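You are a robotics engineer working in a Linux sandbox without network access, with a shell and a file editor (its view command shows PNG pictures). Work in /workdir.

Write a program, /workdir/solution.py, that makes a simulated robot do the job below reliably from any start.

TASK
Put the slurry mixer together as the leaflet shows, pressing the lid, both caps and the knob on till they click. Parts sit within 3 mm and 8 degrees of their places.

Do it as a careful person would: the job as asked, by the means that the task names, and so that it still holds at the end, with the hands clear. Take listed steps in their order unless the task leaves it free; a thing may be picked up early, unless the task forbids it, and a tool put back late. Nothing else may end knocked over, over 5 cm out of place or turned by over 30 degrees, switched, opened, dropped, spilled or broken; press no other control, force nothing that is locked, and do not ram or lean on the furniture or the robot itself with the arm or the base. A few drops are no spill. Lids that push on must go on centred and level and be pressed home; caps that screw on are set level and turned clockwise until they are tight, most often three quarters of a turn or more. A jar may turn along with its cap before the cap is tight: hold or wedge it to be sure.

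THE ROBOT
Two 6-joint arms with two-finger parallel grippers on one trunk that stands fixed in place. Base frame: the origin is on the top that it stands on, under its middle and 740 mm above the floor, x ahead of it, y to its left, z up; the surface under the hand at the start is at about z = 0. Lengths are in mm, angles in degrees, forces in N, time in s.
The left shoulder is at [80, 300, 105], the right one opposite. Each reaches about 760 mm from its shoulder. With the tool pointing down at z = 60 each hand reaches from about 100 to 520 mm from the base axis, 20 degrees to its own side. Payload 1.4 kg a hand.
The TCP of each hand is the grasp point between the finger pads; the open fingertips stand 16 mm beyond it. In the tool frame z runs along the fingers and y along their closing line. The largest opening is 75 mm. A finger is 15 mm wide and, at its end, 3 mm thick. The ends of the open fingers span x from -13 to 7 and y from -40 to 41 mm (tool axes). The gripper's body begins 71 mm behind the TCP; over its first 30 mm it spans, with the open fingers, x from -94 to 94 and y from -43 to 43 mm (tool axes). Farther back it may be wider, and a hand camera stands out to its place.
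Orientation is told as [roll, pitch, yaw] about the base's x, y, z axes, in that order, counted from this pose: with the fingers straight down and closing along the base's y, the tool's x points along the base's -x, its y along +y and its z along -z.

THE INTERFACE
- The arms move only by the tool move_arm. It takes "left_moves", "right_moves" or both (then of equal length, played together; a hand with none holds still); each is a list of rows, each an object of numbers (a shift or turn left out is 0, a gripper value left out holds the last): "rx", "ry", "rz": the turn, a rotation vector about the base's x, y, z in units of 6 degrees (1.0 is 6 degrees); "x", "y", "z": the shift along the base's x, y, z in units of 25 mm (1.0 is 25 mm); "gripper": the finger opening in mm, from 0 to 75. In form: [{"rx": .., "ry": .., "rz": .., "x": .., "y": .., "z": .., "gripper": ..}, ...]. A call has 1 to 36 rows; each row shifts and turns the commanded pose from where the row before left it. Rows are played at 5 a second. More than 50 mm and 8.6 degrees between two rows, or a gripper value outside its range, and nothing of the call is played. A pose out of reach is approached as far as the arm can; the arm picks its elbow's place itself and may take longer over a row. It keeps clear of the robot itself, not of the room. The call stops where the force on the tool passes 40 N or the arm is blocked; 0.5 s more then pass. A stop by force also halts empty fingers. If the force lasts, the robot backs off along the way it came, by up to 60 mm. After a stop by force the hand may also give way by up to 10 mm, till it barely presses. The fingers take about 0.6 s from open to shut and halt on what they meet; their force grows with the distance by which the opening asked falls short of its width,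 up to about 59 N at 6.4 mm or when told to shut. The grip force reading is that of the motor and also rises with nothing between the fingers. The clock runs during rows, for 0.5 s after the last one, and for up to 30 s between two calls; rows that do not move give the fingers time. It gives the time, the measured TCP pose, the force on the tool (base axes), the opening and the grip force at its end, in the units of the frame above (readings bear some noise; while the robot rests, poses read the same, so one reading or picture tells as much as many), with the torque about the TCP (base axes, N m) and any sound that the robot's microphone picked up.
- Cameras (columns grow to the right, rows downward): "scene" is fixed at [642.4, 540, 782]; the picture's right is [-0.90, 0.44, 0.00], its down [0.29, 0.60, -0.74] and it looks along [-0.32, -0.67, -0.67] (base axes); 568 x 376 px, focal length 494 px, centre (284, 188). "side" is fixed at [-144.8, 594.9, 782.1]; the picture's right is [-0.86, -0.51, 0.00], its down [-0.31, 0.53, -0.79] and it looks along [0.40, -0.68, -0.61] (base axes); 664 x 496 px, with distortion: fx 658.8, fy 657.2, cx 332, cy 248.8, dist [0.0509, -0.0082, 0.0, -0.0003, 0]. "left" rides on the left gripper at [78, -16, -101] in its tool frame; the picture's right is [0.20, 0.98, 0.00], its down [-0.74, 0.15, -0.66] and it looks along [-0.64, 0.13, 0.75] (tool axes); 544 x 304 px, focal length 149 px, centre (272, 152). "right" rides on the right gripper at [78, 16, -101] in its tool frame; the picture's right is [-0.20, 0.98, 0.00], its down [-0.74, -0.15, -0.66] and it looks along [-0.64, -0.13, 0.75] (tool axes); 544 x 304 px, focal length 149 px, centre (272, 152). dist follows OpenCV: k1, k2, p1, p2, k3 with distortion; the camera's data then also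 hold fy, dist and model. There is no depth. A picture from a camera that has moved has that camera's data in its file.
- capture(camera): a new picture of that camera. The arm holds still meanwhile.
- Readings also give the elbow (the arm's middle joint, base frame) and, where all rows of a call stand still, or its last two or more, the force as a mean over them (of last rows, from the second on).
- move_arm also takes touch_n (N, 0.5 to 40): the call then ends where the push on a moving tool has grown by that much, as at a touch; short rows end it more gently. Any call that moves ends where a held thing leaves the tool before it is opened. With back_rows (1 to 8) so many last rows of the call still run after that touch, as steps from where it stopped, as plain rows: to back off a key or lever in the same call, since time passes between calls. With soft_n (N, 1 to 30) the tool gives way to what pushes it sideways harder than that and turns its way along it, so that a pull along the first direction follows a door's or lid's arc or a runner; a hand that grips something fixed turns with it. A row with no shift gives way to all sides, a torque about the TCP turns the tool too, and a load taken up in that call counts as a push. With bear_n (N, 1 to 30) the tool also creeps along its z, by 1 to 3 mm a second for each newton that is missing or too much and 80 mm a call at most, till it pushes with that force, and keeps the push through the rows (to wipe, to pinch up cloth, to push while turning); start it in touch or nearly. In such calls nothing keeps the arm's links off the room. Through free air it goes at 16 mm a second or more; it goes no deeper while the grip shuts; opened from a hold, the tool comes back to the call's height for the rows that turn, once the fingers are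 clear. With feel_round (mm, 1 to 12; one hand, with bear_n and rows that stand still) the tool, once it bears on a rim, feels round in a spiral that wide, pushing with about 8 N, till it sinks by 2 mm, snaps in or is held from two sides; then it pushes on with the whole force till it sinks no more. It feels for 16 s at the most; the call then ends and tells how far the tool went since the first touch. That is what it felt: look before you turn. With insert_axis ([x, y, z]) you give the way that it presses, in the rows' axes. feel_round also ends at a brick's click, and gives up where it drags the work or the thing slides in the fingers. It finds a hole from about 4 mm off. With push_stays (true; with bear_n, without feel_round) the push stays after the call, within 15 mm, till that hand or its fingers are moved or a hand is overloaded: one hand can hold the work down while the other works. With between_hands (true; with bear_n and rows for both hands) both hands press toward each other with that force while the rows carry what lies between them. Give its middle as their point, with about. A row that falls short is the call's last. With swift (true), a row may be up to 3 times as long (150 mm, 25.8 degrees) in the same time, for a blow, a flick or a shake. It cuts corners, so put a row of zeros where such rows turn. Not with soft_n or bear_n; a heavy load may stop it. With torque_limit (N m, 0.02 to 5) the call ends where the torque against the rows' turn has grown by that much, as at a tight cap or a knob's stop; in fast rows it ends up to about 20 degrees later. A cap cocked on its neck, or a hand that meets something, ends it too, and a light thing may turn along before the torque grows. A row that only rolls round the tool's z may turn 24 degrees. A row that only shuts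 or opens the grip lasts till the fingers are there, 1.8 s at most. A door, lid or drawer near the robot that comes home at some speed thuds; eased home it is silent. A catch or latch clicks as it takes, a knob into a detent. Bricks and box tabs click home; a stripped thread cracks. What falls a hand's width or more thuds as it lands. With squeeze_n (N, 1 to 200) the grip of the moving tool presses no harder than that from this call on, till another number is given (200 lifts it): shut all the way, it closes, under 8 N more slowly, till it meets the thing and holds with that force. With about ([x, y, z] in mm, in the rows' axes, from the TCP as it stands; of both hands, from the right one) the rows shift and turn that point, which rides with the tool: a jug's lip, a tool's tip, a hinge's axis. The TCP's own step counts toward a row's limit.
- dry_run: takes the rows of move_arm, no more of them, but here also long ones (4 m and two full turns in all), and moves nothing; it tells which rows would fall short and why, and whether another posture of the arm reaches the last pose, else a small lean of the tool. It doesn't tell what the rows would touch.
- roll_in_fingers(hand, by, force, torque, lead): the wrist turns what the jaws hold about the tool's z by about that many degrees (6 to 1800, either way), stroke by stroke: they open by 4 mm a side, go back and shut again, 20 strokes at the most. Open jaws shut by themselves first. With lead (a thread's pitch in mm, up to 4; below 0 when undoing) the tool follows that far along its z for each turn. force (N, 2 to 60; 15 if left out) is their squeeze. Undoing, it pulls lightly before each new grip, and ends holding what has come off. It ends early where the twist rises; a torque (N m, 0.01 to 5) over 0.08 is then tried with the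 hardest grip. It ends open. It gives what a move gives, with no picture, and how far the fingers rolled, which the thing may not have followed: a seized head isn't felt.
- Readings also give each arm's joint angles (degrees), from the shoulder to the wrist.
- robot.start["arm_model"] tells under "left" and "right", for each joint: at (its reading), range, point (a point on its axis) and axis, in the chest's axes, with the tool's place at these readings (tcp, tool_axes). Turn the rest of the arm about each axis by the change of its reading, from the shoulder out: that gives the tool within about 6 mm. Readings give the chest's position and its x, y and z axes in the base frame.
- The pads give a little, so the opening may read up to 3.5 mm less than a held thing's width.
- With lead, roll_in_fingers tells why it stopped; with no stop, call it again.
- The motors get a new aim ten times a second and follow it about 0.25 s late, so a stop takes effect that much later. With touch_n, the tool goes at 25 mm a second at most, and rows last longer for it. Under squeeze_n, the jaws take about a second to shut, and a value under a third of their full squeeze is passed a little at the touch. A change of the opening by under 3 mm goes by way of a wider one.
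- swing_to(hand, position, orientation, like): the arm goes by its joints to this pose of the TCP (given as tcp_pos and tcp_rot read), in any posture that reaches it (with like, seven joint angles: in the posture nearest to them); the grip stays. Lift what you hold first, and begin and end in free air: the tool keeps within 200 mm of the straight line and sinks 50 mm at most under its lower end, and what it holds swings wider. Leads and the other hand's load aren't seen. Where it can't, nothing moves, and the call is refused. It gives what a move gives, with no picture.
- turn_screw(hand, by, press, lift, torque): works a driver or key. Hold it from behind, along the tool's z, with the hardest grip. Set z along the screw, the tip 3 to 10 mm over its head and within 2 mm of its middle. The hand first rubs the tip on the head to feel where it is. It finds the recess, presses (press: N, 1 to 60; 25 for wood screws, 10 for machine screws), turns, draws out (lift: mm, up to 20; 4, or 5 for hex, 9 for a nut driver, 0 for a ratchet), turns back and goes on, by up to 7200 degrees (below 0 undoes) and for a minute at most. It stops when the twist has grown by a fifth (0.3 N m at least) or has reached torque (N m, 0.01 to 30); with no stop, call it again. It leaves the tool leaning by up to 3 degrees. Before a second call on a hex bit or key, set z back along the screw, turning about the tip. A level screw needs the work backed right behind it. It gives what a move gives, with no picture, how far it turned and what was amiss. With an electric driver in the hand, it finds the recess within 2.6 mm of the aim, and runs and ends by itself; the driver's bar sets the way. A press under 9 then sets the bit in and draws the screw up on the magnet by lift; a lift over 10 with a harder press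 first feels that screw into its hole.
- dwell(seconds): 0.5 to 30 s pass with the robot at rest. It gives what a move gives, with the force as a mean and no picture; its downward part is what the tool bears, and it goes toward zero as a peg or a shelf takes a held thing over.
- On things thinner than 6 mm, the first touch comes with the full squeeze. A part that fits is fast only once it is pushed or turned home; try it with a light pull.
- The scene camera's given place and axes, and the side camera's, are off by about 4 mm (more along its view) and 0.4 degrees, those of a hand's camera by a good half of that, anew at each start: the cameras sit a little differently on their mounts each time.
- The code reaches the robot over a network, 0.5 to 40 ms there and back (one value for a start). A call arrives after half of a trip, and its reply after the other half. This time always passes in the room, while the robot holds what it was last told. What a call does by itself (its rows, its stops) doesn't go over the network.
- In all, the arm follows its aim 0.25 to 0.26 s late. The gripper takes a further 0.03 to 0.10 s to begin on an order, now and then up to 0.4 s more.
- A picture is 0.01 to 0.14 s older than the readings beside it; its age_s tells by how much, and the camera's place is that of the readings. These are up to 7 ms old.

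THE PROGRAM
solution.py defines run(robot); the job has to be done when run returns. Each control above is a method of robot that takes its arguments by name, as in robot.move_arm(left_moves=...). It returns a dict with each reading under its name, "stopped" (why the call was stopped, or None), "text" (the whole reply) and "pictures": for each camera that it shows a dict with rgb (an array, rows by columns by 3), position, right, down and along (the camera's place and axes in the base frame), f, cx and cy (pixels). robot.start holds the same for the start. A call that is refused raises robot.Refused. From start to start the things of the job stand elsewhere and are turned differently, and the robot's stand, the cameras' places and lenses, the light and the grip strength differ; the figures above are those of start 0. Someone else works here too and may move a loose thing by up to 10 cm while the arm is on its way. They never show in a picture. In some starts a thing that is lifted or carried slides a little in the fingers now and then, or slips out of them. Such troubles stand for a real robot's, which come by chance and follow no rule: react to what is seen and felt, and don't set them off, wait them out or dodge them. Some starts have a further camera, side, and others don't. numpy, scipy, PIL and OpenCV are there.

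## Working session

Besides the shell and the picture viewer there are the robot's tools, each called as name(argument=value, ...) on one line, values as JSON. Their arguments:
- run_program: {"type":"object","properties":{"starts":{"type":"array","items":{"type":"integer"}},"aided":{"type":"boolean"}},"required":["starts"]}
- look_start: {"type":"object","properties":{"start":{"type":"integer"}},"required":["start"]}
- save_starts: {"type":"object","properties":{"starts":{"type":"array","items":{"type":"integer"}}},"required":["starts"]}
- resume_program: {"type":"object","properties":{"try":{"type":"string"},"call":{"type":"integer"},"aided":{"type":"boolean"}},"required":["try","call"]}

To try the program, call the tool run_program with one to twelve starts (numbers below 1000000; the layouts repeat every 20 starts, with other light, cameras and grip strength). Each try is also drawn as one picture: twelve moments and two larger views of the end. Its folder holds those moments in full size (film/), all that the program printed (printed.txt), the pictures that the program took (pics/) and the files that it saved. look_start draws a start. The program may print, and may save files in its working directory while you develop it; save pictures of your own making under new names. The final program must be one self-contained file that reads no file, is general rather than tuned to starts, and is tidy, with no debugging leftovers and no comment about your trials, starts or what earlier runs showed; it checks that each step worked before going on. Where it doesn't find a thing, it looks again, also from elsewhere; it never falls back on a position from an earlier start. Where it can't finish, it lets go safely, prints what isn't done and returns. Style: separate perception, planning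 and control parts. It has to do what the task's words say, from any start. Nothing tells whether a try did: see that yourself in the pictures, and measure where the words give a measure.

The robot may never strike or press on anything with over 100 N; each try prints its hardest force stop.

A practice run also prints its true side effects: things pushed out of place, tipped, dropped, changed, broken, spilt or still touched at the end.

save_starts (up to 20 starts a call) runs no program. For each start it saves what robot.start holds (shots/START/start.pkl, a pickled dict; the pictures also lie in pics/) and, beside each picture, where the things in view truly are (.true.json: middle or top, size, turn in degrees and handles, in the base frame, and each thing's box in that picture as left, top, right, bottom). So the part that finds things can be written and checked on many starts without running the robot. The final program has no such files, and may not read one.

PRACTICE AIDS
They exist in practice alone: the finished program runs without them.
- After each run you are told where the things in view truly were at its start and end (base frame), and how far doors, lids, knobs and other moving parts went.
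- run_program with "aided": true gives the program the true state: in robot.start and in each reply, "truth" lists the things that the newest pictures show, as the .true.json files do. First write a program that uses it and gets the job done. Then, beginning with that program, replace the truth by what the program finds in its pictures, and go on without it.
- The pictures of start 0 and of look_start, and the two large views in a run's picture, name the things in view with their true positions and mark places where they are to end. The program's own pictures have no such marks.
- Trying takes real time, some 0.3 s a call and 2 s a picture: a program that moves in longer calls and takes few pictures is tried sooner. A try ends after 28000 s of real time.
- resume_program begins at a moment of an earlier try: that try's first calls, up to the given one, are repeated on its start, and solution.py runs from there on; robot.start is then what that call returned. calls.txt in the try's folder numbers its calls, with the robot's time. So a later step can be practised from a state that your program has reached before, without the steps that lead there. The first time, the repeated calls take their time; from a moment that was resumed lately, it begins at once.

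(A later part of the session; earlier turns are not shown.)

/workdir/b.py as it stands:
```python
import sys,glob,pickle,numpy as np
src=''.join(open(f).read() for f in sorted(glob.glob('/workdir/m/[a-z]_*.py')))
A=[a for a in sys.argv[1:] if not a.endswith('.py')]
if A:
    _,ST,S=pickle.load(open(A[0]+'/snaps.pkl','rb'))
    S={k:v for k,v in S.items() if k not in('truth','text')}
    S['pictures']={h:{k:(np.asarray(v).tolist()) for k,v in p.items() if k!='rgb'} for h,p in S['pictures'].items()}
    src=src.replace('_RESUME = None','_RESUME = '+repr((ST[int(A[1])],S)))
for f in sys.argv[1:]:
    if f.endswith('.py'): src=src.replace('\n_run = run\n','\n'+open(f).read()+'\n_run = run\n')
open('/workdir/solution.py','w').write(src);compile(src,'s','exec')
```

```bash
cd /workdir && cat m/g_plan.py m/f_scene.py
```

```text
# ======================================================================
# Planning: free space and paths
# ======================================================================

MAST = Shape().bulk(50, 0, 85).bulk(16, 0, 2000)        # the camera post on the base's origin
CLUTTER = 50.0                                          # how high other things beside the parts may be


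def gap_to_bar(points, start, end):
    bar = (end - start)[..., None, :]
    points = points - start[..., None, :]
    share = (np.sum(points * bar, -1) / np.sum(bar * bar, -1)).clip(0, 1)
    return norm(points - share[..., None] * bar, axis=-1)


def arm_balls(arm, q, tool_balls):
    """Centres and radii of balls that fill the hand (these first) and the arm, for a stack of postures."""
    links = arm.links(q)
    _, shoulder, elbow, fore, wrist, _ = arm.kinematics.points
    centres = np.concatenate([apply(arm.pose_at(q), tool_balls[:, :3]),
                              apply(links[:, 3], [wrist + (58, 0, 0)]),
                              apply(links[:, 2], np.linspace(fore, elbow + (50, 0, 60), 5)),
                              apply(links[:, 1], np.linspace(elbow, shoulder, 6))], 1)
    return centres, np.r_[tool_balls[:, 3], [42.0] * 12]


class Space:
    """The room that an arm has, with the things and the other arm where they now are."""

    def __init__(self, scene, arm, openings=(), ignore=(), other_at=None):
        self.arm, self.fence, self.yard = arm, scene.fence, scene.yard()
        other = scene.other(arm)
        self.hand = np.unique(np.concatenate([hand_balls(opening, arm.mount[:3, 3])
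                                              for opening in openings or [arm.opening]]), axis=0)
        self.berth = 20.0 if other_at is None else 40.0
        things = [t for t in scene.things if t not in ignore]
        self.obstacles = [(t.shape, inverse(t.frame())) for t in things if t.parent is not arm]
        loads = [np.pad(apply(t.local(), t.shape.samples[::3, :3]), ((0, 0), (0, 1)))
                 for t in things if t.parent is arm]
        self.balls = np.concatenate([self.hand, *loads])
        other_at = other.q[None] if other_at is None else other_at
        centres, radii = arm_balls(other, other_at, hand_balls(other.opening, other.mount[:3, 3]))
        self.other = centres.reshape(-1, 3), np.tile(radii, len(other_at))

    def _from_own_arm(self, centres):
        """A lenient measure, since the robot's dry run has the last word on this."""
        hand, foot = centres[:, :len(self.hand)], self.arm.kinematics.foot
        gaps = np.minimum(gap_to_bar(hand, centres[:, -1], centres[:, -6]) - 42,
                          gap_to_bar(hand, foot, foot + 110 * UP) - 48)
        return (gaps - self.hand[:, 3] + 8 * (self.hand[:, 0] > 20)).min(1) / 2

    def _from_robot(self, centres, radii):
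        gaps = (MAST.distance(centres) - radii).min(1) - 4
        for k in np.flatnonzero(cdist(centres[:, 0], self.other[0]).min(1) < 330):
            apart = cdist(centres[k], self.other[0]) - radii[:, None] - self.other[1]
            gaps[k] = min(gaps[k], apart.min() - self.berth)
        return gaps

    def _from_things(self, centres, radii):
        z = centres[..., 2]
        outside = (centres[..., :2] @ self.yard[:, :2].T + self.yard[:, 2]).max(-1)
        gaps = [(centres - (self.fence, 0, 0)) @ LEAFLET_LEAN[:, 2], np.where(radii > 5, z, 2 * z + 25),
                np.maximum(z - CLUTTER, 65 - outside)]
        gaps += [shape.distance(apply(into, centres)) for shape, into in self.obstacles]
        return (np.min(gaps, 0) - radii).min(1)

    def clearance(self, q):
        """Distance to the nearest thing, for a stack of postures; -99 where the arm cannot go at all."""
        result = np.full(len(q), -99.0)
        able = self.arm.kinematics.room(q) > 2.5
        if able.any():
            centres, radii = arm_balls(self.arm, q[able], self.balls)
            gaps = np.minimum(self._from_things(centres[:, :-6], radii[:-6]), self._from_own_arm(centres))
            result[able] = np.where(self._from_robot(centres, radii) > 0, gaps, -99)
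        return result

    def slack(self, path, margin):
        """By how much a path keeps more than the margin, which shrinks toward ends that are near things."""
        gaps = self.clearance(path)
        tips = self.arm.pose_at(path)[:, :3, 3]
        needs = [max(gaps[end], 0) - 2 + 0.15 * norm(tips - tips[end], axis=1) for end in (0, -1)]
        leaving = np.minimum.accumulate(gaps < 0) & (norm(tips - tips[0], axis=1) < 25)
        return np.min(gaps - np.minimum(np.min(needs, 0), margin), where=~leaving, initial=99)

    def paths(self, goal):
        """Free paths from where the arm is, the shortest first."""
        if self.clearance(goal[None])[0] < -2:
            return
        random, start = np.random.default_rng(0), self.arm.q
        lift = np.array([0, -0.25, -1, 0, 0, 0])
        routes = [[start, goal]]
        for a, b in itertools.product((0, 8, 16, 28, 42, 60), repeat=2):
            routes.append([start, start + a * lift, goal + b * lift, goal])
        for _ in range(120):
            vias = [end + random.uniform(0, 60) * lift + random.normal(size=6) * (8, 10, 6, 12, 12, 25)
                    for end in (start, goal)]
            routes.append([start, *self.arm.kinematics.within(vias, 4), goal])
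        routes.sort(key=lambda route: norm(np.diff(route, axis=0), axis=1).sum())
        for margin, route in itertools.product((28, 14), routes):
            legs = [np.linspace(a, b, int(norm((b - a) * (1, 1, 1, 0.7, 0.6, 0.4)) / 2) + 2)
                    for a, b in zip(route, route[1:])]
            path = np.concatenate(legs)
            if self.slack(np.r_[path[::5], path[-1:]], margin) > 0 and self.slack(path, margin) > 0:
                yield path


# ======================================================================
# Planning: seats, grasps and viewpoints
# ======================================================================

SPREAD = 16.0                           # how much wider than a part the fingers open to take it
HOVER = 50.0                            # how far above a grasp the hand comes in
LOWEST_GRIP = 95.0                      # how low the fingertips go into the jug beside the shaft
AT_EASE = 25.0                          # the rating of a hand pose with room all round
YAWS = np.arange(0, 360, 7.5)

# hold: the hand's pose in the part's frame. place: the part's pose where it is taken, its seat if final.
Move = namedtuple("Move", "score hold place final")


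def seat_of(scene, step):
    """Where a part is to end, turned as the leaflet shows it."""
    host, yaw = scene.the(step.host).frame(), yaw_of(scene.the(JUG).frame())
    if step.host is SHAFT:
        yaw += wrap(yaw_of(host) - yaw, 90)
    return upright(apply(host, step.seat), yaw)


def heights_of(scene, step):
    """How far above its seat a part is let go, and how far above it it has to come in."""
    seat, gate = seat_of(scene, step)[2, 3], step.gates[0]
    lowest = max(LOWEST_GRIP - step.kind.waist.low - 2.5 - seat, 0)
    highest = max(scene.the(gate.host).position[2] + gate.touch, JUG.height - SHAFT_FOOT) + 28 - seat
    return lowest, highest


def aim_at(scene, part, gate, height):
    """The hand's pose that has the held part on a gate's axis at this height."""
    host = scene.the(gate.host).frame()
    if part.kind is LID:
        host = pose(apply(host, height * UP) - height * UP, scene.the(JUG).frame()[:3, :3])
    turn = yaw_of(inverse(host) @ part.frame())
    if part.kind.period:
        turn -= wrap(turn, 360 if part.kind is LID else 90)
    return host @ upright((*gate.at, height), turn) @ inverse(part.local())


def offset_from(scene, part, gate):
    """Where the held part's leading end is, from the gate's mouth."""
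    end = SHAFT_FOOT * (part.kind is SHAFT)
    seen = inverse(scene.the(gate.host).frame()) @ part.frame()
    return apply(seen, end * UP) - (*gate.at, gate.touch + end)


def crank_amiss(scene):
    """The turn that brings the crank over the jug's handle, with some regard to the beaters and their play."""
    crank = yaw_of(scene.the(CRANK).frame())
    lag = np.mean([wrap(yaw_of(thing.frame()) - crank, 90) for thing in scene.things if thing.kind is BEATER])
    return wrap(yaw_of(scene.the(JUG).frame()) - crank) - np.clip(lag / 4, -1.5, 1.5)


def hover(arm, frames, lift):
    """Hand poses lifted straight up, but curving outward where the arm's own shoulder is in the way."""
    out = (frames[..., :3, 3] - arm.kinematics.foot) * (1, 1, 0)
    cramped = np.clip((150 - norm(out, axis=-1, keepdims=True)) / 60, 0, 1)
    lift = np.asarray(lift, float)[..., None]
    return shifted(frames, lift * UP + unit(out) * cramped * lift ** 2 / HOVER)


def grasps_of(kind, lens):
    """Hand poses in a part's frame, and how good each is in itself."""
    yaws, tilts = (a.ravel() for a in np.meshgrid(YAWS, np.arange(-35, 56, 5)))
    frames = hand_pose((*kind.waist.at, 0), yaws, tilts) @ pose(-PAD)
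    tips = apply(frames, [(FINGER[0, 1], 0, 16), (FINGER[0, 2], 0, 16)])[..., 2].min(1)
    frames = raised(frames, kind.waist.low + 2.5 - tips)
    keep = {SHAFT: yaws % 90 == 0, BEATER: abs(yaws % 90 - 45) <= 15}.get(kind, True)
    for spread in (6, SPREAD):
        balls = hand_balls(kind.waist.width + spread, lens)
        keep = keep & ((kind.shape.distance(apply(frames, balls[:, :3])) - balls[:, 3]).min(1) > 0)
    return frames[keep], -0.15 * abs(tilts[keep] - 25)


def ease(space, frames, lifts, least=1.0):
    """How comfortably the hand can stand at each of these poses and at some heights above them."""
    stack, arm, scores = frames.reshape(-1, 4, 4), space.arm, []
    _, distinct, index = np.unique(stack.round(2) + 0.0, axis=0, return_index=True, return_inverse=True)
    for lift in lifts:
        q = arm.joints_for(hover(arm, stack[distinct], lift))
        gap, room = space.clearance(q), np.minimum(arm.kinematics.room(q), (q[:, 2] - Kinematics.STRETCHED) / 2)
        strain = abs(q[:, 4:] - (90, 0)) @ (0.06, 0.02)
        strain += (12 - gap).clip(0) ** 2 / 4 + 15 * (1 - np.sqrt(room.clip(0, 14) / 14))
        scores.append(np.where((gap > least) & (room > least + 1.5), AT_EASE - strain, -np.inf))
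    return np.min(scores, 0)[index].reshape(frames.shape[:-2])


def free_spots(scene, part):
    """Handy places on the table where the part can be put down, the best first."""
    spots = np.array([(a + b) / 2 for a, b in itertools.combinations_with_replacement(scene.homes, 2)])
    gaps = np.min([t.shape.distance(apply(inverse(t.frame()), spots + 15 * UP))
                   for t in scene.things if t is not part], 0)
    gaps = gaps - norm(part.shape.samples[:, :2] - part.kind.waist.at, axis=1).max()
    merit = gaps.clip(max=35) - 0.15 * abs(norm(spots - scene.right.kinematics.foot, axis=1) - 280)
    return [spots[k] for k in np.argsort(-merit) if gaps[k] > 8]


def hemmed_in(scene, part):
    """Whether the hand has much less room to take a part once the shaft stands in the jug."""
    space = Space(scene, scene.right, [part.kind.waist.width + SPREAD], [part])
    frames = part.frame() @ grasps_of(part.kind, scene.right.mount[:3, 3])[0]
    now = ease(space, frames, (0, HOVER / 2, HOVER)).max()
    space.obstacles.append((SHAFT.shape, inverse(seat_of(scene, STEPS[0]))))
    return ease(space, frames, (0, HOVER / 2, HOVER)).max() < now - 3


def moves_for(scene, part, step, detour=16):
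    """Ways to hold a part and take it on, the best first.

    It goes to its seat where one hold suits both places. Otherwise it is first put down
    on a free spot, turned the right way, to be taken anew from there; that costs `detour`.
    """
    arm, seat = scene.right, seat_of(scene, step)
    space = Space(scene, arm, [part.kind.waist.width + spread for spread in (-2, SPREAD)], [part])
    lowest, highest = heights_of(scene, step)
    seats = seat @ turned(YAWS[YAWS % (part.kind.period or 7.5) == 0])
    grasps, merit = grasps_of(part.kind, arm.mount[:3, 3])
    seating = ease(space, seats @ grasps[:, None], (lowest + 8, highest))
    onward = merit + seating.max(1)
    if part.parent is arm:
        holds, taking = inverse(part.local())[None], np.zeros(1)
        seating = ease(space, seats @ holds[:, None], (lowest + 8, highest - 20), -1)
    else:
        holds, taking = grasps, merit + ease(space, part.frame() @ grasps, (0, HOVER / 2, HOVER))
    options = [(seats, seating, True)]
    for spot in free_spots(scene, part)[:2] if part.kind is not SHAFT else ():
        places = upright(spot, YAWS) @ inverse(pose((*part.kind.waist.at, 0)))
        taking_again = ease(space, places @ grasps[:, None], (0, HOVER))
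        putting = taking_again if holds is grasps else ease(space, places @ holds[:, None], (0, HOVER))
        options.append((places, putting + (taking_again + onward[:, None]).max(0) - 2 * AT_EASE - detour, False))
    moves = []
    for places, scores, final in options:
        moves += [Move(score, hold, places[k], final)
                  for score, hold, k in zip(taking + scores.max(1), holds, scores.argmax(1)) if score > -99]
    return sorted(moves, key=lambda move: -move.score)


def turns_for(scene, part, random):
    """Ways to take a tumbled part and put it down more upright, or else where that is easier to do."""
    def hands(at, yaws):
        return hand_pose(at, yaws[:, None], np.array([-30, -12, 5, 25, 45])) @ pose(-PAD)

    arm, frame, waist = scene.right, part.frame(), part.kind.waist
    space = Space(scene, arm, [waist.width + spread for spread in (-2, SPREAD)], [part])
    middle = np.maximum(apply(frame, max((waist.low + waist.high) / 2, 10) * UP), (-np.inf, -np.inf, 11.5))
    takes = hands(middle, YAWS if lean_of(frame) > 150 else bearing(frame[:3, 2]) + np.arange(0, 360, 90))
    sites = np.concatenate([hands(arm.kinematics.foot + reach * heading(way) + middle * UP, way + YAWS[:21:2] - 75)
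                            for reach in range(200, 350, 20) for way in range(-30, 100, 10)])
    cramped = -(arm.joints_for(sites)[..., 1] + 20).clip(max=0)
    comfort = ease(space, sites, (0, HOVER)) - cramped + random.normal(size=cramped.shape)
    moves = []
    for take, taking in zip(takes, ease(space, takes, (0, HOVER / 2, HOVER))):
        for before, after in ((0, -1), (-1, 0), (1, 1), (2, 2), (3, 3)):
            hold = inverse(frame) @ take[before]
            ahead, _, up = (hands(UP, np.zeros(1))[0, after] @ inverse(hold))[:3, 2]
            next_take = after if up > 0.7 else 0 if ahead > 0 else -1
            best = np.argmax(comfort[:, after] + comfort[:, next_take].clip(-10))
            place, by_its_ends = part.shape.grounded(sites[best, after] @ inverse(hold)), abs(hold[2, 1])
            score = taking[before] + comfort[best, after] + lean_of(frame) - lean_of(place) - 20 * by_its_ends
            moves.append(Move(score, hold, place, False))
    return [move for move in moves if move.score > -20]


def viewpoints(space, points, across, screens, random):
    """Postures from which the hand's camera sees these points well, the best first.

    The view is wanted across the given bearing, and past the screens: shapes with their poses.
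    """
    arm, count = space.arm, 18000
    toward, dip, far = random.uniform((0, 15, 150), (360, 45, 340), (count, 3)).T
    eyes = points.mean(0) + far[:, None] * (np.outer(heading(dip)[:, 1], UP) - heading(toward) * heading(dip)[:, :1])
    frames = hand_pose(eyes, toward + random.uniform(-65, 65, count), random.uniform(-5, 45, count))
    frames = frames @ pose(-arm.mount[:3, 3])
    seen = apply(inverse(frames @ arm.mount), points)
    right, down = np.moveaxis(seen[..., :2] / seen[..., 2:].clip(1), -1, 0)
    shown = np.all((abs(right) < 1.45) & (abs(down) < 0.85) & (down < 0.9 * abs(right) - 0.4), 1)
    q = arm.joints_for(frames)
    cost = far / 170 + 0.002 * abs(q - arm.q).max(1) + 0.01 * abs(abs(wrap(toward - across, 180)) - 75)
    picks = np.flatnonzero(shown & (arm.kinematics.room(q) > 6) & (frames[:, 2, 3] > 85))
    batches = np.array_split(picks[np.argsort(cost[picks])], 12)
    free = (k for batch in batches for k in batch[space.clearance(q[batch]) > 25])
    picks = np.fromiter(itertools.islice(free, 40), int)
    for k, (shape, frame) in itertools.product(picks, screens):
        into = inverse(frame)
        cost[k] += shape.hides(apply(into, points + 12 * unit(eyes[k] - points)), apply(into, eyes[k]), 4).mean()
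    return q[picks[np.argsort(cost[picks])]]


# ======================================================================
# Perception: keeping track of the scene
# ======================================================================

THERE = 0.27                                    # the least edge match of a thing that is where expected,
FAINT = 0.18                                    # and of one that is clear, tumbled or behind the jug
LOOSE = on_table(2, 4)                          # how well the pose of a part on the table is known,
IN_HAND = [1.2, 1.2, 1.2, 1.5, 1.5, 3.0]        # that of a held part,
JUG_PLAY = on_table(1.5, 2)                     # and that of the jug


class Scene:
    """What is known of the arms and the things, kept up to date with the hands' cameras."""

    def __init__(self, robot):
        self.robot = robot
        self.left, self.right = (ArmModel(robot.start, side) for side in ("left", "right"))
        self.things = []
        self.homes = []         # places on the table where parts have stood
        self.fence = 0.0        # the leaflet stands beyond the farthest part
        self.alarms = 0         # how often in the present step the jug seemed to be gone

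    def other(self, arm):
        return self.left if arm is self.right else self.right

    def the(self, kind):
        return next(thing for thing in self.things if thing.kind is kind)

    def mixer(self):
        """The jug and all that has been put on it."""
        return [thing for thing in self.things if thing.rests_on(self.the(JUG))]

    def held(self):
        return next((thing for thing in self.things if thing.parent is self.right), None)

    def yard(self):
        """Border lines of the area in which nothing stands but the mixer's parts."""
        return ConvexHull(np.array([*self.homes, self.right.kinematics.foot])[:, :2]).equations

    def picture(self, arm):
        picture = self.robot.capture(camera=arm.side)["pictures"][arm.side]
        arm.read_picture(picture)
        return View(arm, picture, self.other(arm))

    def look(self, *arms):
        """Take pictures, and find from them where the hands truly are among the things that stand about."""
        views = [self.picture(arm) for arm in arms]
        standing = [thing for thing in self.things if thing is not self.held()]
        for view in views:
            realign([view], standing, view.arm.drift, self.things)
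            adjust([view], standing, [view.arm.drift], self.things, (2, 1.5))
        _note('drift', *[view.arm.drift.value.round(1) for view in views])
        return views

    def calibrate(self, views):
        """Estimate the arms' errors and the poses of all things together."""
        free = self.left.errors + self.right.errors + [view.posture.play for view in views]
        adjust(views, self.things, free + [thing.shift for thing in self.things], reaches=(4, 3, 2, 1.5))

    def take_stock(self, views):
        """Find all parts in pictures from all round, and return the kinds that are missing."""
        self.things = []
        calibrate_roughly(views)
        missing = [LID, KNOB, SPOUT_CAP, SPACER, BEATER, BEATER]
        for faint in ([], [STAND, JUG, SHAFT_CAP, BUSH, CRANK], []):
            sweep, missing = Sweep(views), missing + faint
            for kind in list(missing):
                score, thing = sweep.find(kind, self.things)
                _note('find', kind.name, float(score), thing and thing.position)
                if score > enough(kind):
                    self.things.append(thing.loosen(on_table(5, 10)))
                    missing.remove(kind)
            self.calibrate(views)
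            for thing in self.things:
                self.find_turn(views, thing)
        if not missing:
            for thing in self.things:
                self.note_home(thing.loosen(JUG_PLAY if thing.kind is JUG else LOOSE))
            shaft = Thing(SHAFT).put(pose(STAND.height * UP), [0.3, 0.3, 0, 1, 1, 3], self.the(STAND))
            self.things.append(shaft)
            self.find_turn(views, shaft)
            self.fence = max(self.fence, leaflet_foot(views, self.fence, self.the(JUG).position[1]) - 5)
        return missing

    def note_home(self, thing):
        self.homes.append(thing.position * (1, 1, 0))
        self.fence = max(self.fence, thing.extent()[:, 0].max() + 12)

    def update(self, views, sought):
        """Find anew the sought part and whatever else has been moved, and return what is still missing."""
        loose = [thing for thing in self.things if not thing.parent]
        gone = [thing for thing in loose if thing is sought or not self.confirm(best_views(views, thing, 6), thing)]
        sweep = Sweep(views)
        for thing in list(gone):
            others = [t for t in self.things if not any(t.rests_on(lost) for lost in gone)]
            score, found = sweep.find_fallen(thing, others) if thing.fallen else sweep.find(thing.kind, others)
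            _note('refind', thing.kind.name, float(score), found and (found.position, round(lean_of(found.frame()))), _truth(thing.kind.name))
            if score > enough(thing.kind) - 0.07 * thing.fallen:
                self.note_home(thing.put(*found.loosen(thing.shift.sigma).place()))
                gone.remove(thing)
                thing.fallen = lean_of(thing.frame()) > 45
                if not thing.fallen:
                    self.find_turn(views, thing)
            elif thing is sought:
                thing.fallen = thing.kind in TUMBLES
        shaft = self.the(SHAFT)
        if shaft.parent is self.the(STAND):
            self.find_turn(views, shaft)
            gone += [] if self.confirm(best_views(views, shaft, 6), shaft) else [shaft]
        return gone

    def find_turn(self, views, thing):
        """Try a thing at all turns about its axis."""
        if thing.kind.period:
            views, origin, sigma = best_views(views, thing, 9), thing.local(), thing.shift.sigma
            turns = origin @ turned(np.arange(0, thing.kind.period, 5.0))
            best = max(turns, key=lambda turn: likeness(views, thing.put(turn, sigma, thing.parent)))
            adjust(views, [thing.put(best, sigma, thing.parent)], [thing.shift], self.things)

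    def hidden(self, view, thing):
        """Whether a picture cannot show a thing well, since it is behind another or behind the jug's wall."""
        core, others = apply(thing.frame(), thing.kind.core), [t for t in self.things if t is not thing]
        sight = apply(inverse(self.the(JUG).frame()), np.linspace(view.frame()[:3, 3], core.mean(0), 200))
        return view.shows(core, others).mean() < 0.3 or JUG.shape.distance(sight).min() < 4

    def confirm(self, views, thing):
        """Fit a thing anew about where it was. If it is not there, leave it as it was and say so."""
        before = thing.loosen().shift
        for scale in (1, 3):
            thing.loosen(scale * np.maximum(before.sigma, LOOSE))
            fit(views, thing, self.things)
            _note('confirm', thing.kind.name, float(presence(views, thing, self.things)), thing.shift.value)
            if presence(views, thing, self.things) > (FAINT if thing.fallen else THERE):
                thing.loosen(before.sigma)
                return True
            thing.shift = before
        return False

    def hold(self, part, local, sigma=IN_HAND):
        """Take a part to be in the right hand. Sigma counts from its waist, with y from finger to finger."""
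        pad, beside = apply(inverse(local), [PAD, PAD + (0, 1, 0)])
        pivot = upright((*part.kind.waist.at, pad[2]), bearing(beside - pad) - 90)
        return part.put(local @ pivot, sigma, self.right, inverse(pivot))

    def refit_hold(self, views):
        """Fit the held part, allowing that it has slid along its axis or swung between the fingers."""
        part = self.held()
        was, waist = part.local(), part.kind.waist
        stayed = fit(views, self.hold(part, was), self.things), part.local()
        slack = [2, 0, 0.4 * (waist.high - waist.low), 0, 3 if part.kind is SHAFT else 8, 5 * (part.kind is CRANK)]
        search(views, self.hold(part, was, slack), self.things, 3000)
        score = fit(views, self.hold(part, part.local()), self.things)
        _note('hold', float(stayed[0]), float(score), difference(was, stayed[1]), difference(was, part.local()), self.right.opening)
        if score < stayed[0] + (0.05 if len(views) > 1 or part.kind is SHAFT else 0.2):
            self.hold(part, stayed[1] if len(views) > 1 or part.kind.period else was)
        return max(score, stayed[0])

    def watch(self, views):
        """Fit the poses of the mixer and of the held part.

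        The clear jug hardly shows from some sides. Each time it had to be found anew, less of it need be seen.
        """
        things = self.mixer() + [thing for thing in self.things if thing is self.held()]
        jug, shaft = self.the(JUG), self.the(SHAFT)
        if self.jug_match(views) < THERE + 0.08:
            realign(views, self.mixer(), jug.loosen(on_table(6, 8)).shift, self.things)
            jug.loosen(JUG_PLAY)
        elif np.any(abs(jug.shift.value) > 1.5 * jug.shift.sigma):
            jug.loosen()
        if shaft.rests_on(jug):
            shaft.origin, shaft.shift.value[5] = shaft.origin @ turned(shaft.shift.value[5]), 0.0
            realign(views, [thing for thing in things if thing.rests_on(shaft)], shaft.shift, self.things)
        if self.held():
            search(views, self.held().loosen(), self.things, 200)
        adjust(views, self.things, [view.arm.drift for view in views] + [thing.shift for thing in things])
        _note('watch', *[f'{t.kind.name} {presence(views, t, self.things):.2f} {t.shift.value}' for t in things if t.kind in (JUG, SHAFT, LID, CRANK) or t.parent is self.right])
        _snap(views, things)
        _note('jugmatch', len(views), float(self.jug_match(views)), [round(float(self.jug_match([v])), 2) for v in views], jug.position)
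        if self.jug_match(views) < (THERE if len(views) > 1 else FAINT) - 0.07 * self.alarms:
            self.alarms += 1
            raise Lost("the jug is not where it was")

    def jug_match(self, views):
        return max(presence(views, thing, self.things) for thing in self.mixer() if thing.kind in (JUG, LID))

    def sits(self, views, part, slack):
        """Whether a part of the mixer is seen on its seat or at most slack above it."""
        scores = likeness(views, part, self.things, part.shift.value + np.outer(range(60), np.eye(6)[2]))
        _note('sits', part.kind.name, float(presence(views, part, self.things)), scores[:8], scores[4:].max())
        return scores.argmax() <= slack and scores.max() > (0.75 if part.kind is BEATER else 1.2) * FAINT
```

```bash
cd /workdir && cat m/z_dev.py m/h_control.py && python3 b.py
```

```text
import pickle as _pickle, time as _time, re as _re, os as _os
np.set_printoptions(precision=2, suppress=True, linewidth=200)
class Recorder:
    def __init__(s, robot):
        s._r = robot; s.start = robot.start; s.Refused = robot.Refused; s.log = [('start', {}, robot.start)]
    def __getattr__(s, name):
        def call(**kw):
            try: o = getattr(s._r, name)(**kw)
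            except s.Refused as e:
                s.log.append((name, kw, {'refused': str(e)})); _note('REFUSED', str(e)); raise
            s.log.append((name, kw, o))
            if name not in ('capture', 'dry_run'):
                extra = [l for l in o['text'].split('\n') if not _re.match(r'(left|right)_|chest|time|(left|right) joints', l)]
                if extra: _note('TEXT', *extra)
            return o
        return call
_NOTES = []
def _note(*a):
    _NOTES.append('%d %s' % (len(_REC.log) - 1, ' '.join('%.2f' % x if isinstance(x, float) else str(x) for x in a)))
def _truth(name):
    for _, _, o in _REC.log[::-1][:1]:
        return [(t['centre'], t['yaw'], t['tilt'], t['foot_top_z']) for t in o.get('truth', []) if t['name'].endswith(name)]
_SNAPS = []
def _snap(views, things):
    n = len(_REC.log) - 1
    held = [t for t in things if isinstance(t.parent, ArmModel)] or things[-1:]
    c = apply(held[0].frame(), (0, 0, -18 * (held[0].kind is SHAFT and isinstance(held[0].parent, ArmModel))))
    for k, v in enumerate(views):
        _SNAPS.append((n - len(views) + 1 + k, v.project(c), [v.project(apply(t.frame(), v.outline(t, things)[0])) for t in things]))
_KINDS = {k.name: k for k in (JUG, STAND, SHAFT, BEATER, SPACER, LID, SPOUT_CAP, BUSH, CRANK, SHAFT_CAP, KNOB)}
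_STATES = {}
def _state(job):
    s = job.scene
    return dict(done=len(job.done), fence=float(s.fence), homes=np.array(s.homes).tolist(), things=[(t.kind.name, t.origin.tolist(), t.shift.sigma.tolist(), t.shift.value.tolist(), -2 if t.parent is s.right else s.things.index(t.parent) if t.parent else -1, t.lie.tolist()) for t in s.things],
        arms=[([e.value.tolist() for e in a.model.errors], a.aim.tolist(), [a.band.tolist(), a.middle.tolist()], a.model.mount.tolist(), a.model.q.tolist(), a.model.opening) for a in (job.eye, job.hand)])
def _save(job):
    _STATES[len(_REC.log) - 1] = _state(job); _note('SAVE', len(job.done), 'cpu %.0f' % _time.process_time())
_RESUME = None
def _restore(robot):
    if _RESUME is None: return None
    st, start = _RESUME
    robot.start = start
    job = Job(robot); s = job.scene
    job.done = STEPS[:st['done']]; s.fence = st['fence']; s.homes = list(np.array(st['homes']))
    s.things = [Thing(_KINDS[t[0]]) for t in st['things']]
    for t, (_, o, sg, v, p, lie) in zip(s.things, st['things']):
        t.put(np.array(o), sg, s.right if p == -2 else None if p < 0 else s.things[p], np.array(lie)); t.shift.value = np.array(v)
    for a, (er, c, b, m, q, op) in zip((job.eye, job.hand), st['arms']):
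        for e, v in zip(a.model.errors, er): e.value = np.array(v)
        a.aim, (a.band, a.middle), a.model.mount = np.array(c), np.array(b), np.array(m); a.model.posture = Posture(a.model, np.array(q), op)
    return job
_run = run
def run(robot):
    global _REC
    _REC = Recorder(robot)
    try: _run(_REC)
    except Exception as e:
        import traceback; _note('CRASH', traceback.format_exc()[-900:]); print('CRASH', repr(e))
    finally:
        _note('END cpu %.0f' % _time.process_time())
        _pickle.dump(_REC.log, open('log.pkl', 'wb')); open('notes.txt', 'w').write('\n'.join(_NOTES) + '\n')
        _pickle.dump((_SNAPS, _STATES, _REC.start), open('snaps.pkl', 'wb'))
# ======================================================================
# Control: moving an arm whose joints stick
# ======================================================================

SQUEEZE = 40        # N


class Arm:
    """Drives one arm along paths of joint angles.

    A joint only moves once its command leads it by a band of about a degree. The driver
    keeps track of the command, learns the bands and leads each joint by its own.
    """

    ROWS = 36
    ROW_KEYS = ("x", "y", "z", "rx", "ry", "rz")
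    ROW_UNITS = np.array([25, 25, 25, 6, 6, 6.0])
    MIDDLE = np.array([0, -0.15, -0.1, 0, 0, 0])    # the lead at which a joint is pushed neither way
    SHAKE = np.array([1.1, 1, -1, 1, 1, 1])     # shoulder against elbow, so that the hand hardly moves
    STIFFNESS = np.array([80, 80, 80, 10, 10, 10]) * 1000.0     # N mm per radian

    def __init__(self, robot, model):
        self.robot, self.model, self.side = robot, model, model.side
        self.kinematics = model.kinematics
        self.aim = self.kinematics.forward(model.q)
        self.band = np.array([0.5, 1.2, 1.1, 1.15, 1.15, 0.85])
        self.middle = self.MIDDLE
        self.reply = robot.start
        self.clicks = self.pops = 0     # heard as parts snap home, and as they spring loose

    @property
    def command(self):
        return self.kinematics.backward(self.aim)

    def _bands(self, q):
        bands = np.zeros(np.shape(q)) + self.band
        bands[..., 1] *= 0.48 + 0.39 * abs(self.kinematics.loads(q)[..., 0])
        return bands

    def _poses(self, commands):
        return self.kinematics.forward(self.kinematics.within(commands, 0.7))

    def _rows(self, commands):
        """Rows that lead through these commands, rounded as the robot does, and the aim after each."""
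        aim, rows, aims = self.aim, [], []
        for goal in self._poses(commands):
            pieces = int(max(norm(difference(aim, goal).reshape(2, 3), axis=1) / (45, 8))) + 1
            for left in range(pieces, 0, -1):
                step = difference(aim, goal) / left
                step = np.r_[step[:3].round(1), step[3:].round(2)]
                aim = pose(aim[:3, 3] + step[:3], rot(step[3:]) @ aim[:3, :3])
                rows.append(dict(zip(self.ROW_KEYS, (step / self.ROW_UNITS).tolist())))
                aims.append(aim)
        return rows, aims

    def play(self, commands, opening=None, **options):
        rows, aims = self._rows(commands)
        if opening is not None:
            rows[0]["gripper"] = float(opening)
        for first in range(0, len(rows), self.ROWS):
            part = rows[first:first + self.ROWS]
            try:
                self.reply = self.robot.move_arm(**{self.side + "_moves": part}, **options)
            except self.robot.Refused as refusal:
                raise Setback(str(refusal)) from refusal
            self.model.read(self.reply)
            self.aim = aims[first + len(part) - 1]
            heard = " ".join(re.findall("heard:.*", self.reply["text"]))
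            self.clicks += heard.count("snap") + heard.count("click")
            self.pops += heard.count("pop")
            if self.reply["stopped"] or "out of reach" in self.reply["text"]:
                self.aim = self.kinematics.forward(self.model.q)
                raise Setback(self.reply["stopped"] or f"the {self.side} arm fell short")

    def _learn(self, short):
        """Allow for a lasting miss. Beyond a small bias of the joints, it shows that the aim has slipped."""
        wanted = self.middle + short
        self.middle = wanted.clip(-0.5, 0.5)
        self.aim = self.kinematics.forward(self.command - wanted + self.middle)

    def allows(self, path, stops=()):
        """Whether the robot itself would let the arm take this path, and then settle at these postures."""
        picks = path[np.linspace(0, len(path) - 1, min(len(path), 26)).round().astype(int)]
        commands = list(picks[1:] + np.sign(np.diff(picks, axis=0)) * self._bands(picks[1:]))
        commands += [q + swing * self.SHAKE * self._bands(q) for q in stops for swing in (-1.6, 1.6)]
        poses = np.r_[[self.aim], self._poses(commands + self.middle)]
        rows = [dict(zip(self.ROW_KEYS, step))
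                for step in (difference(poses[:-1], poses[1:]) / self.ROW_UNITS).tolist()]
        try:
            return "fall short" not in self.robot.dry_run(**{self.side + "_moves": rows})["text"]
        except self.robot.Refused:
            return False

    def glide(self, path, pace=22.0, opening=None, free=True):
        """Follow a path from where the arm is, by pace mm a row at most, gently at both ends."""
        path = np.array([self.model.q, *path])
        steps = difference(*(self.kinematics.forward(part) for part in (path[:-1], path[1:])))
        lengths = np.max([norm(steps[:, :3], axis=1), 4 * norm(steps[:, 3:], axis=1),
                          2 * abs(np.diff(path, axis=0)).max(1)], 0)
        way = np.r_[0, np.cumsum(lengths + 1e-9)]
        count = int(way[-1] / pace) + 5
        speeds = np.min([np.arange(1, count + 1) / 3, np.arange(count, 0, -1) / 5, np.ones(count)], 0)
        marks = np.r_[0, np.cumsum(speeds)] / speeds.sum() * way[-1]
        goals = np.array([np.interp(marks, way, joint) for joint in path.T]).T
        leads = np.clip(np.diff(goals, axis=0) / speeds[:, None] * speeds.sum() / 0.25, -1, 1)
        commands = list(goals[1:] + self.middle + leads * self._bands(goals[1:]))
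        self.play(commands + commands[-1:] * 3 + [path[-1] + self.middle], opening)
        short = free * (path[-1] - self.model.q)
        if np.any(abs(short) > 0.5 + self.band):
            _note('RESYNC', self.side, short, self.model.q.round())
            self.middle = self.MIDDLE
            self.aim = self.kinematics.forward(self.model.q + self.middle)
            self.glide(path[-1:], 4, free=False)
        else:
            short = short.clip(-0.8, 0.8) * (abs(path[-1] - path[0]) > 1.5) * (abs(leads[-1]) == 1)
            self._learn(0.2 * short)
            self.band += 0.12 * short * leads[-1]

    def slide(self, frames, pace=6.0, opening=None, free=True):
        """Move the hand in straight lines through these poses."""
        frames = [self.model.frame(), *np.reshape(frames, (-1, 4, 4))]
        poses = np.concatenate([between(a, b, np.linspace(0, 1, 9)[1:]) for a, b in zip(frames, frames[1:])])
        path = self.model.joints_for(poses)
        if self.kinematics.room(path).min() < -3 or self.kinematics.room(path[-1]) < 0:
            raise Setback("the way is out of the arm's reach")
        self.glide(self.kinematics.within(path, 0.7), pace, opening, free)

    def settle(self, frame, within):
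        """Come to rest exactly at a pose close by, by shaking the joints about it less and less."""
        def miss():
            return norm(difference(frame, self.model.frame())[:3] * (1, 1, 0.6))

        q = self.model.joints_for(frame)
        swings = np.linspace(1.6, 0.45, 32) * (-1) ** (np.arange(32) // 2)
        for _ in range(3):
            if within < miss() < 9:
                self.play(q + self.middle + np.outer([0, *swings, 0], self.SHAKE * self._bands(q)))
                self._learn(0.5 * np.clip(q - self.model.q, -1, 1))
                _note('  settle', difference(frame, self.model.frame()))
        return miss() < within + 2

    def _bearing_on(self, q, point, force):
        return q + self.middle + np.degrees(self.kinematics.levers(q, point) @ force / self.STIFFNESS)

    def push(self, q, point, force):
        """Bear on what the hand meets at posture q, with a force at this point."""
        goal = self._bearing_on(q, point, force)
        self.play([*np.linspace(self.command, goal, 7)[1:], *[goal] * 3])

    def jab(self, q, point, force):
        """The same for a moment only, after which the hand draws back a little."""
        goal = self._bearing_on(q, point, force)
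        back = self.model.joints_for(shifted(self.model.pose_at(q), -1.5 * unit(force)))
        rest, lead = back + self.middle, np.clip((back - q) / 0.1, -1, 1) * self._bands(q)
        self.play([*np.linspace(self.command, goal, 4)[1:], goal, goal, *[rest + lead] * 3, rest])

    def grip(self, opening, force=SQUEEZE):
        self.play([self.command] * 4, opening, squeeze_n=force)
        return self.model.opening
```

run_program(starts=[7700,7701,5215], aided=true)

```text
start 7700: the program ran to its end; ended at 1306 s after 547 calls; force stops 0; side effects: none; picture: runs/034_start7700/film.png
truly, at the start (base frame, mm): mixer jug middle [241.0, -196.0, 55.0], turned -107.0 degrees; square shaft middle [465.0, 19.0, 81.0], turned -84.0 degrees; wire beater middle [136.0, -25.0, 15.0], turned -157.0 degrees; beater spacer middle [467.0, 116.0, 6.0], turned 41.0 degrees; wire beater middle [367.0, 26.0, 15.0], turned -46.0 degrees; shaft bush middle [455.0, -137.0, 12.0], turned 134.0 degrees; mixer crank middle [376.0, -103.0, 12.0], turned 79.0 degrees; mixer lid middle [398.0, -235.0, 13.0], turned -73.0 degrees; shaft cap middle [497.0, -213.0, 8.0], turned -129.0 degrees; crank knob middle [235.0, -33.0, 14.0], turned -84.0 degrees; spout cap middle [491.0, -321.0, 8.0], turned 17.0 degrees; broccoli crown middle [386.0, 279.0, 29.0], turned -146.0 degrees; broccoli crown middle [386.0, 207.0, 29.0], turned -99.0 degrees; pineapple chunk middle [312.0, 279.0, 18.0], turned -177.0 degrees; pineapple chunk middle [313.0, 206.0, 18.0], turned -130.0 degrees; vegetable board middle [314.0, 207.0, 5.0], turned -90.0 degrees
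truly, at the end (base frame, mm): mixer jug middle [242.0, -196.0, 55.0], turned -106.0 degrees; square shaft middle [247.0, -176.0, 83.0], turned -15.0 degrees; wire beater middle [247.0, -177.0, 44.0], turned 163.0 degrees; wire beater middle [248.0, -177.0, 85.0], turned -107.0 degrees; shaft bush middle [247.0, -177.0, 126.0], turned 162.0 degrees; mixer crank middle [243.0, -195.0, 150.0], turned -105.0 degrees; mixer lid middle [247.0, -177.0, 115.0], turned -107.0 degrees; shaft cap middle [248.0, -176.0, 158.0], turned -107.0 degrees; crank knob middle [237.0, -217.0, 160.0], turned -114.0 degrees; spout cap middle [215.0, -167.0, 123.0], turned 37.0 degrees; pineapple chunk middle [312.0, 279.0, 18.0], turned -177.0 degrees; broccoli crown middle [386.0, 279.0, 29.0], turned -146.0 degrees; mushroom cap middle [242.0, 279.0, 21.0], turned 121.0 degrees; pineapple chunk middle [313.0, 206.0, 18.0], turned -130.0 degrees; broccoli crown middle [386.0, 207.0, 29.0], turned -99.0 degrees; mushroom cap middle [242.0, 207.0, 21.0], turned 168.0 degrees
Setback with the spacer: it does not go on
Setback with the beater: it is not where it was
The mixer is put together.

start 7701: the program ran to its end; ended at 1376 s after 558 calls; force stops 0; side effects: none; picture: runs/034_start7701/film.png
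truly, at the start (base frame, mm): mixer jug middle [356.0, -135.0, 55.0], turned -90.0 degrees; square shaft middle [468.0, -10.0, 81.0], turned -95.0 degrees; wire beater middle [184.0, -87.0, 15.0], turned -106.0 degrees; beater spacer middle [306.0, -251.0, 6.0], turned 53.0 degrees; wire beater middle [288.0, 13.0, 15.0], turned -94.0 degrees; shaft bush middle [482.0, -225.0, 12.0], turned -23.0 degrees; mixer crank middle [409.0, -288.0, 12.0], turned -150.0 degrees; mixer lid middle [206.0, -257.0, 13.0], turned -116.0 degrees; shaft cap middle [120.0, 48.0, 8.0], turned -12.0 degrees; crank knob middle [377.0, -15.0, 14.0], turned 129.0 degrees; spout cap middle [438.0, -97.0, 8.0], turned -129.0 degrees; broccoli crown middle [386.0, 279.0, 29.0], turned -146.0 degrees; broccoli crown middle [386.0, 207.0, 29.0], turned -99.0 degrees; pineapple chunk middle [312.0, 279.0, 18.0], turned -177.0 degrees; pineapple chunk middle [313.0, 206.0, 18.0], turned -130.0 degrees; vegetable board middle [314.0, 207.0, 5.0], turned -90.0 degrees
truly, at the end (base frame, mm): mixer jug middle [356.0, -135.0, 55.0], turned -90.0 degrees; square shaft middle [356.0, -115.0, 83.0], turned -89.0 degrees; wire beater middle [357.0, -115.0, 86.0], turned -88.0 degrees; beater spacer middle [357.0, -115.0, 65.0], turned 91.0 degrees; wire beater middle [357.0, -115.0, 44.0], turned -89.0 degrees; shaft bush middle [357.0, -115.0, 126.0], turned 4.0 degrees; mixer crank middle [357.0, -136.0, 150.0], turned -90.0 degrees; mixer lid middle [356.0, -115.0, 115.0], turned -90.0 degrees; shaft cap middle [356.0, -116.0, 158.0], turned -64.0 degrees; crank knob middle [357.0, -158.0, 159.0], turned 167.0 degrees; spout cap middle [322.0, -115.0, 123.0], turned -106.0 degrees; pineapple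 chunk middle [312.0, 279.0, 18.0], turned -177.0 degrees; broccoli crown middle [386.0, 279.0, 29.0], turned -146.0 degrees; mushroom cap middle [242.0, 279.0, 21.0], turned 121.0 degrees; pineapple chunk middle [313.0, 206.0, 18.0], turned -130.0 degrees; broccoli crown middle [386.0, 207.0, 29.0], turned -99.0 degrees
Setback with the beater: it is not where it was
Setback with the bush: it does not go on
The mixer is put together.

start 5215: the program ran to its end; ended at 1132 s after 476 calls; force stops 0; side effects: none; picture: runs/034_start5215/film.png
truly, at the start (base frame, mm): mixer jug middle [387.0, -121.0, 55.0], turned -90.0 degrees; square shaft middle [462.0, -8.0, 81.0], turned -95.0 degrees; wire beater middle [129.0, -57.0, 15.0], turned 72.0 degrees; beater spacer middle [217.0, -228.0, 6.0], turned -89.0 degrees; wire beater middle [271.0, 38.0, 15.0], turned -106.0 degrees; shaft bush middle [176.0, -169.0, 12.0], turned -19.0 degrees; mixer crank middle [241.0, -91.0, 12.0], turned 93.0 degrees; mixer lid middle [406.0, -291.0, 13.0], turned 10.0 degrees; shaft cap middle [479.0, -116.0, 8.0], turned -129.0 degrees; crank knob middle [257.0, -234.0, 14.0], turned 31.0 degrees; spout cap middle [310.0, -314.0, 8.0], turned -117.0 degrees; broccoli crown middle [386.0, 279.0, 29.0], turned -146.0 degrees; broccoli crown middle [386.0, 207.0, 29.0], turned -99.0 degrees; pineapple chunk middle [312.0, 279.0, 18.0], turned -177.0 degrees; pineapple chunk middle [313.0, 206.0, 18.0], turned -130.0 degrees; vegetable board middle [314.0, 207.0, 5.0], turned -90.0 degrees
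truly, at the end (base frame, mm): mixer jug middle [387.0, -121.0, 55.0], turned -90.0 degrees; square shaft middle [387.0, -101.0, 83.0], turned -91.0 degrees; wire beater middle [387.0, -101.0, 43.0], turned 3.0 degrees; beater spacer middle [387.0, -101.0, 65.0], turned -87.0 degrees; wire beater middle [387.0, -101.0, 85.0], turned -86.0 degrees; shaft bush middle [387.0, -101.0, 126.0], turned 1.0 degrees; mixer crank middle [386.0, -120.0, 150.0], turned -91.0 degrees; mixer lid middle [387.0, -101.0, 115.0], turned -91.0 degrees; shaft cap middle [387.0, -100.0, 158.0], turned 146.0 degrees; crank knob middle [386.0, -143.0, 160.0], turned 75.0 degrees; spout cap middle [353.0, -101.0, 123.0], turned -87.0 degrees; pineapple chunk middle [312.0, 279.0, 18.0], turned -177.0 degrees; broccoli crown middle [386.0, 279.0, 29.0], turned -146.0 degrees; pineapple chunk middle [313.0, 206.0, 18.0], turned -130.0 degrees; broccoli crown middle [386.0, 207.0, 29.0], turned -99.0 degrees; mushroom cap middle [242.0, 207.0, 21.0], turned 168.0 degrees
Setback with the shaft cap: the fingers did not close on it
The mixer is put together.
```

```bash
cd /workdir && ls runs/033_start7700 && ls runs/033_start7700/pics | head -20 && ls runs/033_start7700/pics | wc -l && head -c 1500 runs/033_start7700/calls.txt; cat runs/033_start7700/printed.txt | head -30; ls runs/033_start7700/pics/*.json | head -3 | xargs -n1 head -c 900
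```

```text
calls.txt
film
film.png
pics
printed.txt
solution.py
000_left.json
000_left.png
000_right.json
000_right.png
000_scene.json
000_scene.png
000_side.json
000_side.png
009_left.json
009_left.png
011_left.json
011_left.png
014_left.json
014_left.png
017_left.json
017_left.png
019_left.json
019_left.png
022_left.json
022_left.png
178
1 3.4 s move_arm
2 6.5 s move_arm
3 9.9 s move_arm
4 13.0 s move_arm
5 18.2 s move_arm
6 18.2 s capture
7 22.2 s move_arm
8 22.2 s capture
9 25.6 s move_arm
10 25.7 s capture
11 30.7 s move_arm
12 30.7 s capture
13 35.3 s move_arm
14 35.4 s capture
15 39.1 s move_arm
16 39.2 s capture
17 43.4 s move_arm
18 46.5 s move_arm
19 46.5 s capture
20 52.5 s move_arm
21 52.6 s capture
22 56.4 s move_arm
23 56.4 s capture
24 61.0 s move_arm
25 61.0 s capture
26 64.8 s move_arm
27 64.9 s capture
28 69.7 s move_arm
29 69.7 s capture
30 74.3 s move_arm
31 74.3 s capture
32 79.1 s move_arm
33 79.1 s capture
34 83.1 s move_arm
35 83.1 s capture
36 88.7 s move_arm
37 88.7 s capture
38 93.3 s move_arm
39 93.3 s capture
40 97.9 s move_arm
41 98.0 s capture
42 102.0 s move_arm
43 102.0 s capture
44 107.8 s move_arm
45 137.8 s dry_run
46 143.6 s move_arm
47 143.6 s capture
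48 147.1 s move_arm
49 147.1 s capture
50 150.7 s move_arm
51 158.0 s move_arm
52 160.0 s move_arm
53 163.7 s move_arm
54 163.8 s capture
55 164.2 s dry_run
56 170.2 s move_arm
57 170.3 s capture
58 171.1 s dry_run
59 177.1 s move_arm
60 177.1 s capture
61 177.2 s capture
62 185.6 s move_arm
63 185.6 s capture
64 185.7 s capture
65 189.1 s move_arm
66 196.5 s move_arm
67 203.8 s move_arm
68 211.2 s move_arm
69 211.2 s capture
70 211.3 s capture
71 217.6 s move_arm
72 217.7 s capture
73 217.7 s capture
74 220.2 s move_arm
75 224.2 s move_arm
76 224.2 s capture
77 224.3 s capture
78 224.9 s dry_run
79 230.8 s move_arm
80 233.8 sSetback with the beater: there is no way to grasp it
Setback with the beater: there is no way to grasp it
Setback with the beater: there is no way to grasp it
Setback with the beater: there is no way to grasp it
Setback with the beater: there is no way to grasp it
Setback with the beater: there is no way to grasp it
Setback with the beater: there is no way to grasp it
Setback with the beater: there is no way to grasp it
Setback with the beater: there is no way to grasp it
Setback with the beater: there is no way to grasp it
Setback with the beater: there is no way to grasp it
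Setback with the beater: there is no way to grasp it
Setback with the beater: there is no way to grasp it
Setback with the beater: there is no way to grasp it
Stopped: the beater could not be put in its place. Not put on: beater, spacer, beater, lid, spout cap, bush, crank, shaft cap, knob
{"position": [321.1, 277.6, 216.0], "right": [-0.2108, 0.9773, -0.0227], "down": [0.735, 0.1737, 0.6555], "along": [0.6446, 0.1215, -0.7549], "f": 149.2, "cx": 272.0, "cy": 152.0, "age_s": 0.045}{"position": [321.6, -277.5, 224.4], "right": [0.2116, 0.9772, 0.0191], "down": [0.744, -0.1736, 0.6452], "along": [0.6338, -0.1223, -0.7638], "f": 149.2, "cx": 272.0, "cy": 152.0, "age_s": 0.036}{"position": [632.5, 468.8, 849.7], "right": [-0.8869, 0.462, 0.0], "down": [0.3415, 0.6556, -0.6735], "along": [-0.3111, -0.5973, -0.7392], "f": 471.6, "cx": 284.0, "cy": 188.0, "age_s": 0.037}
```

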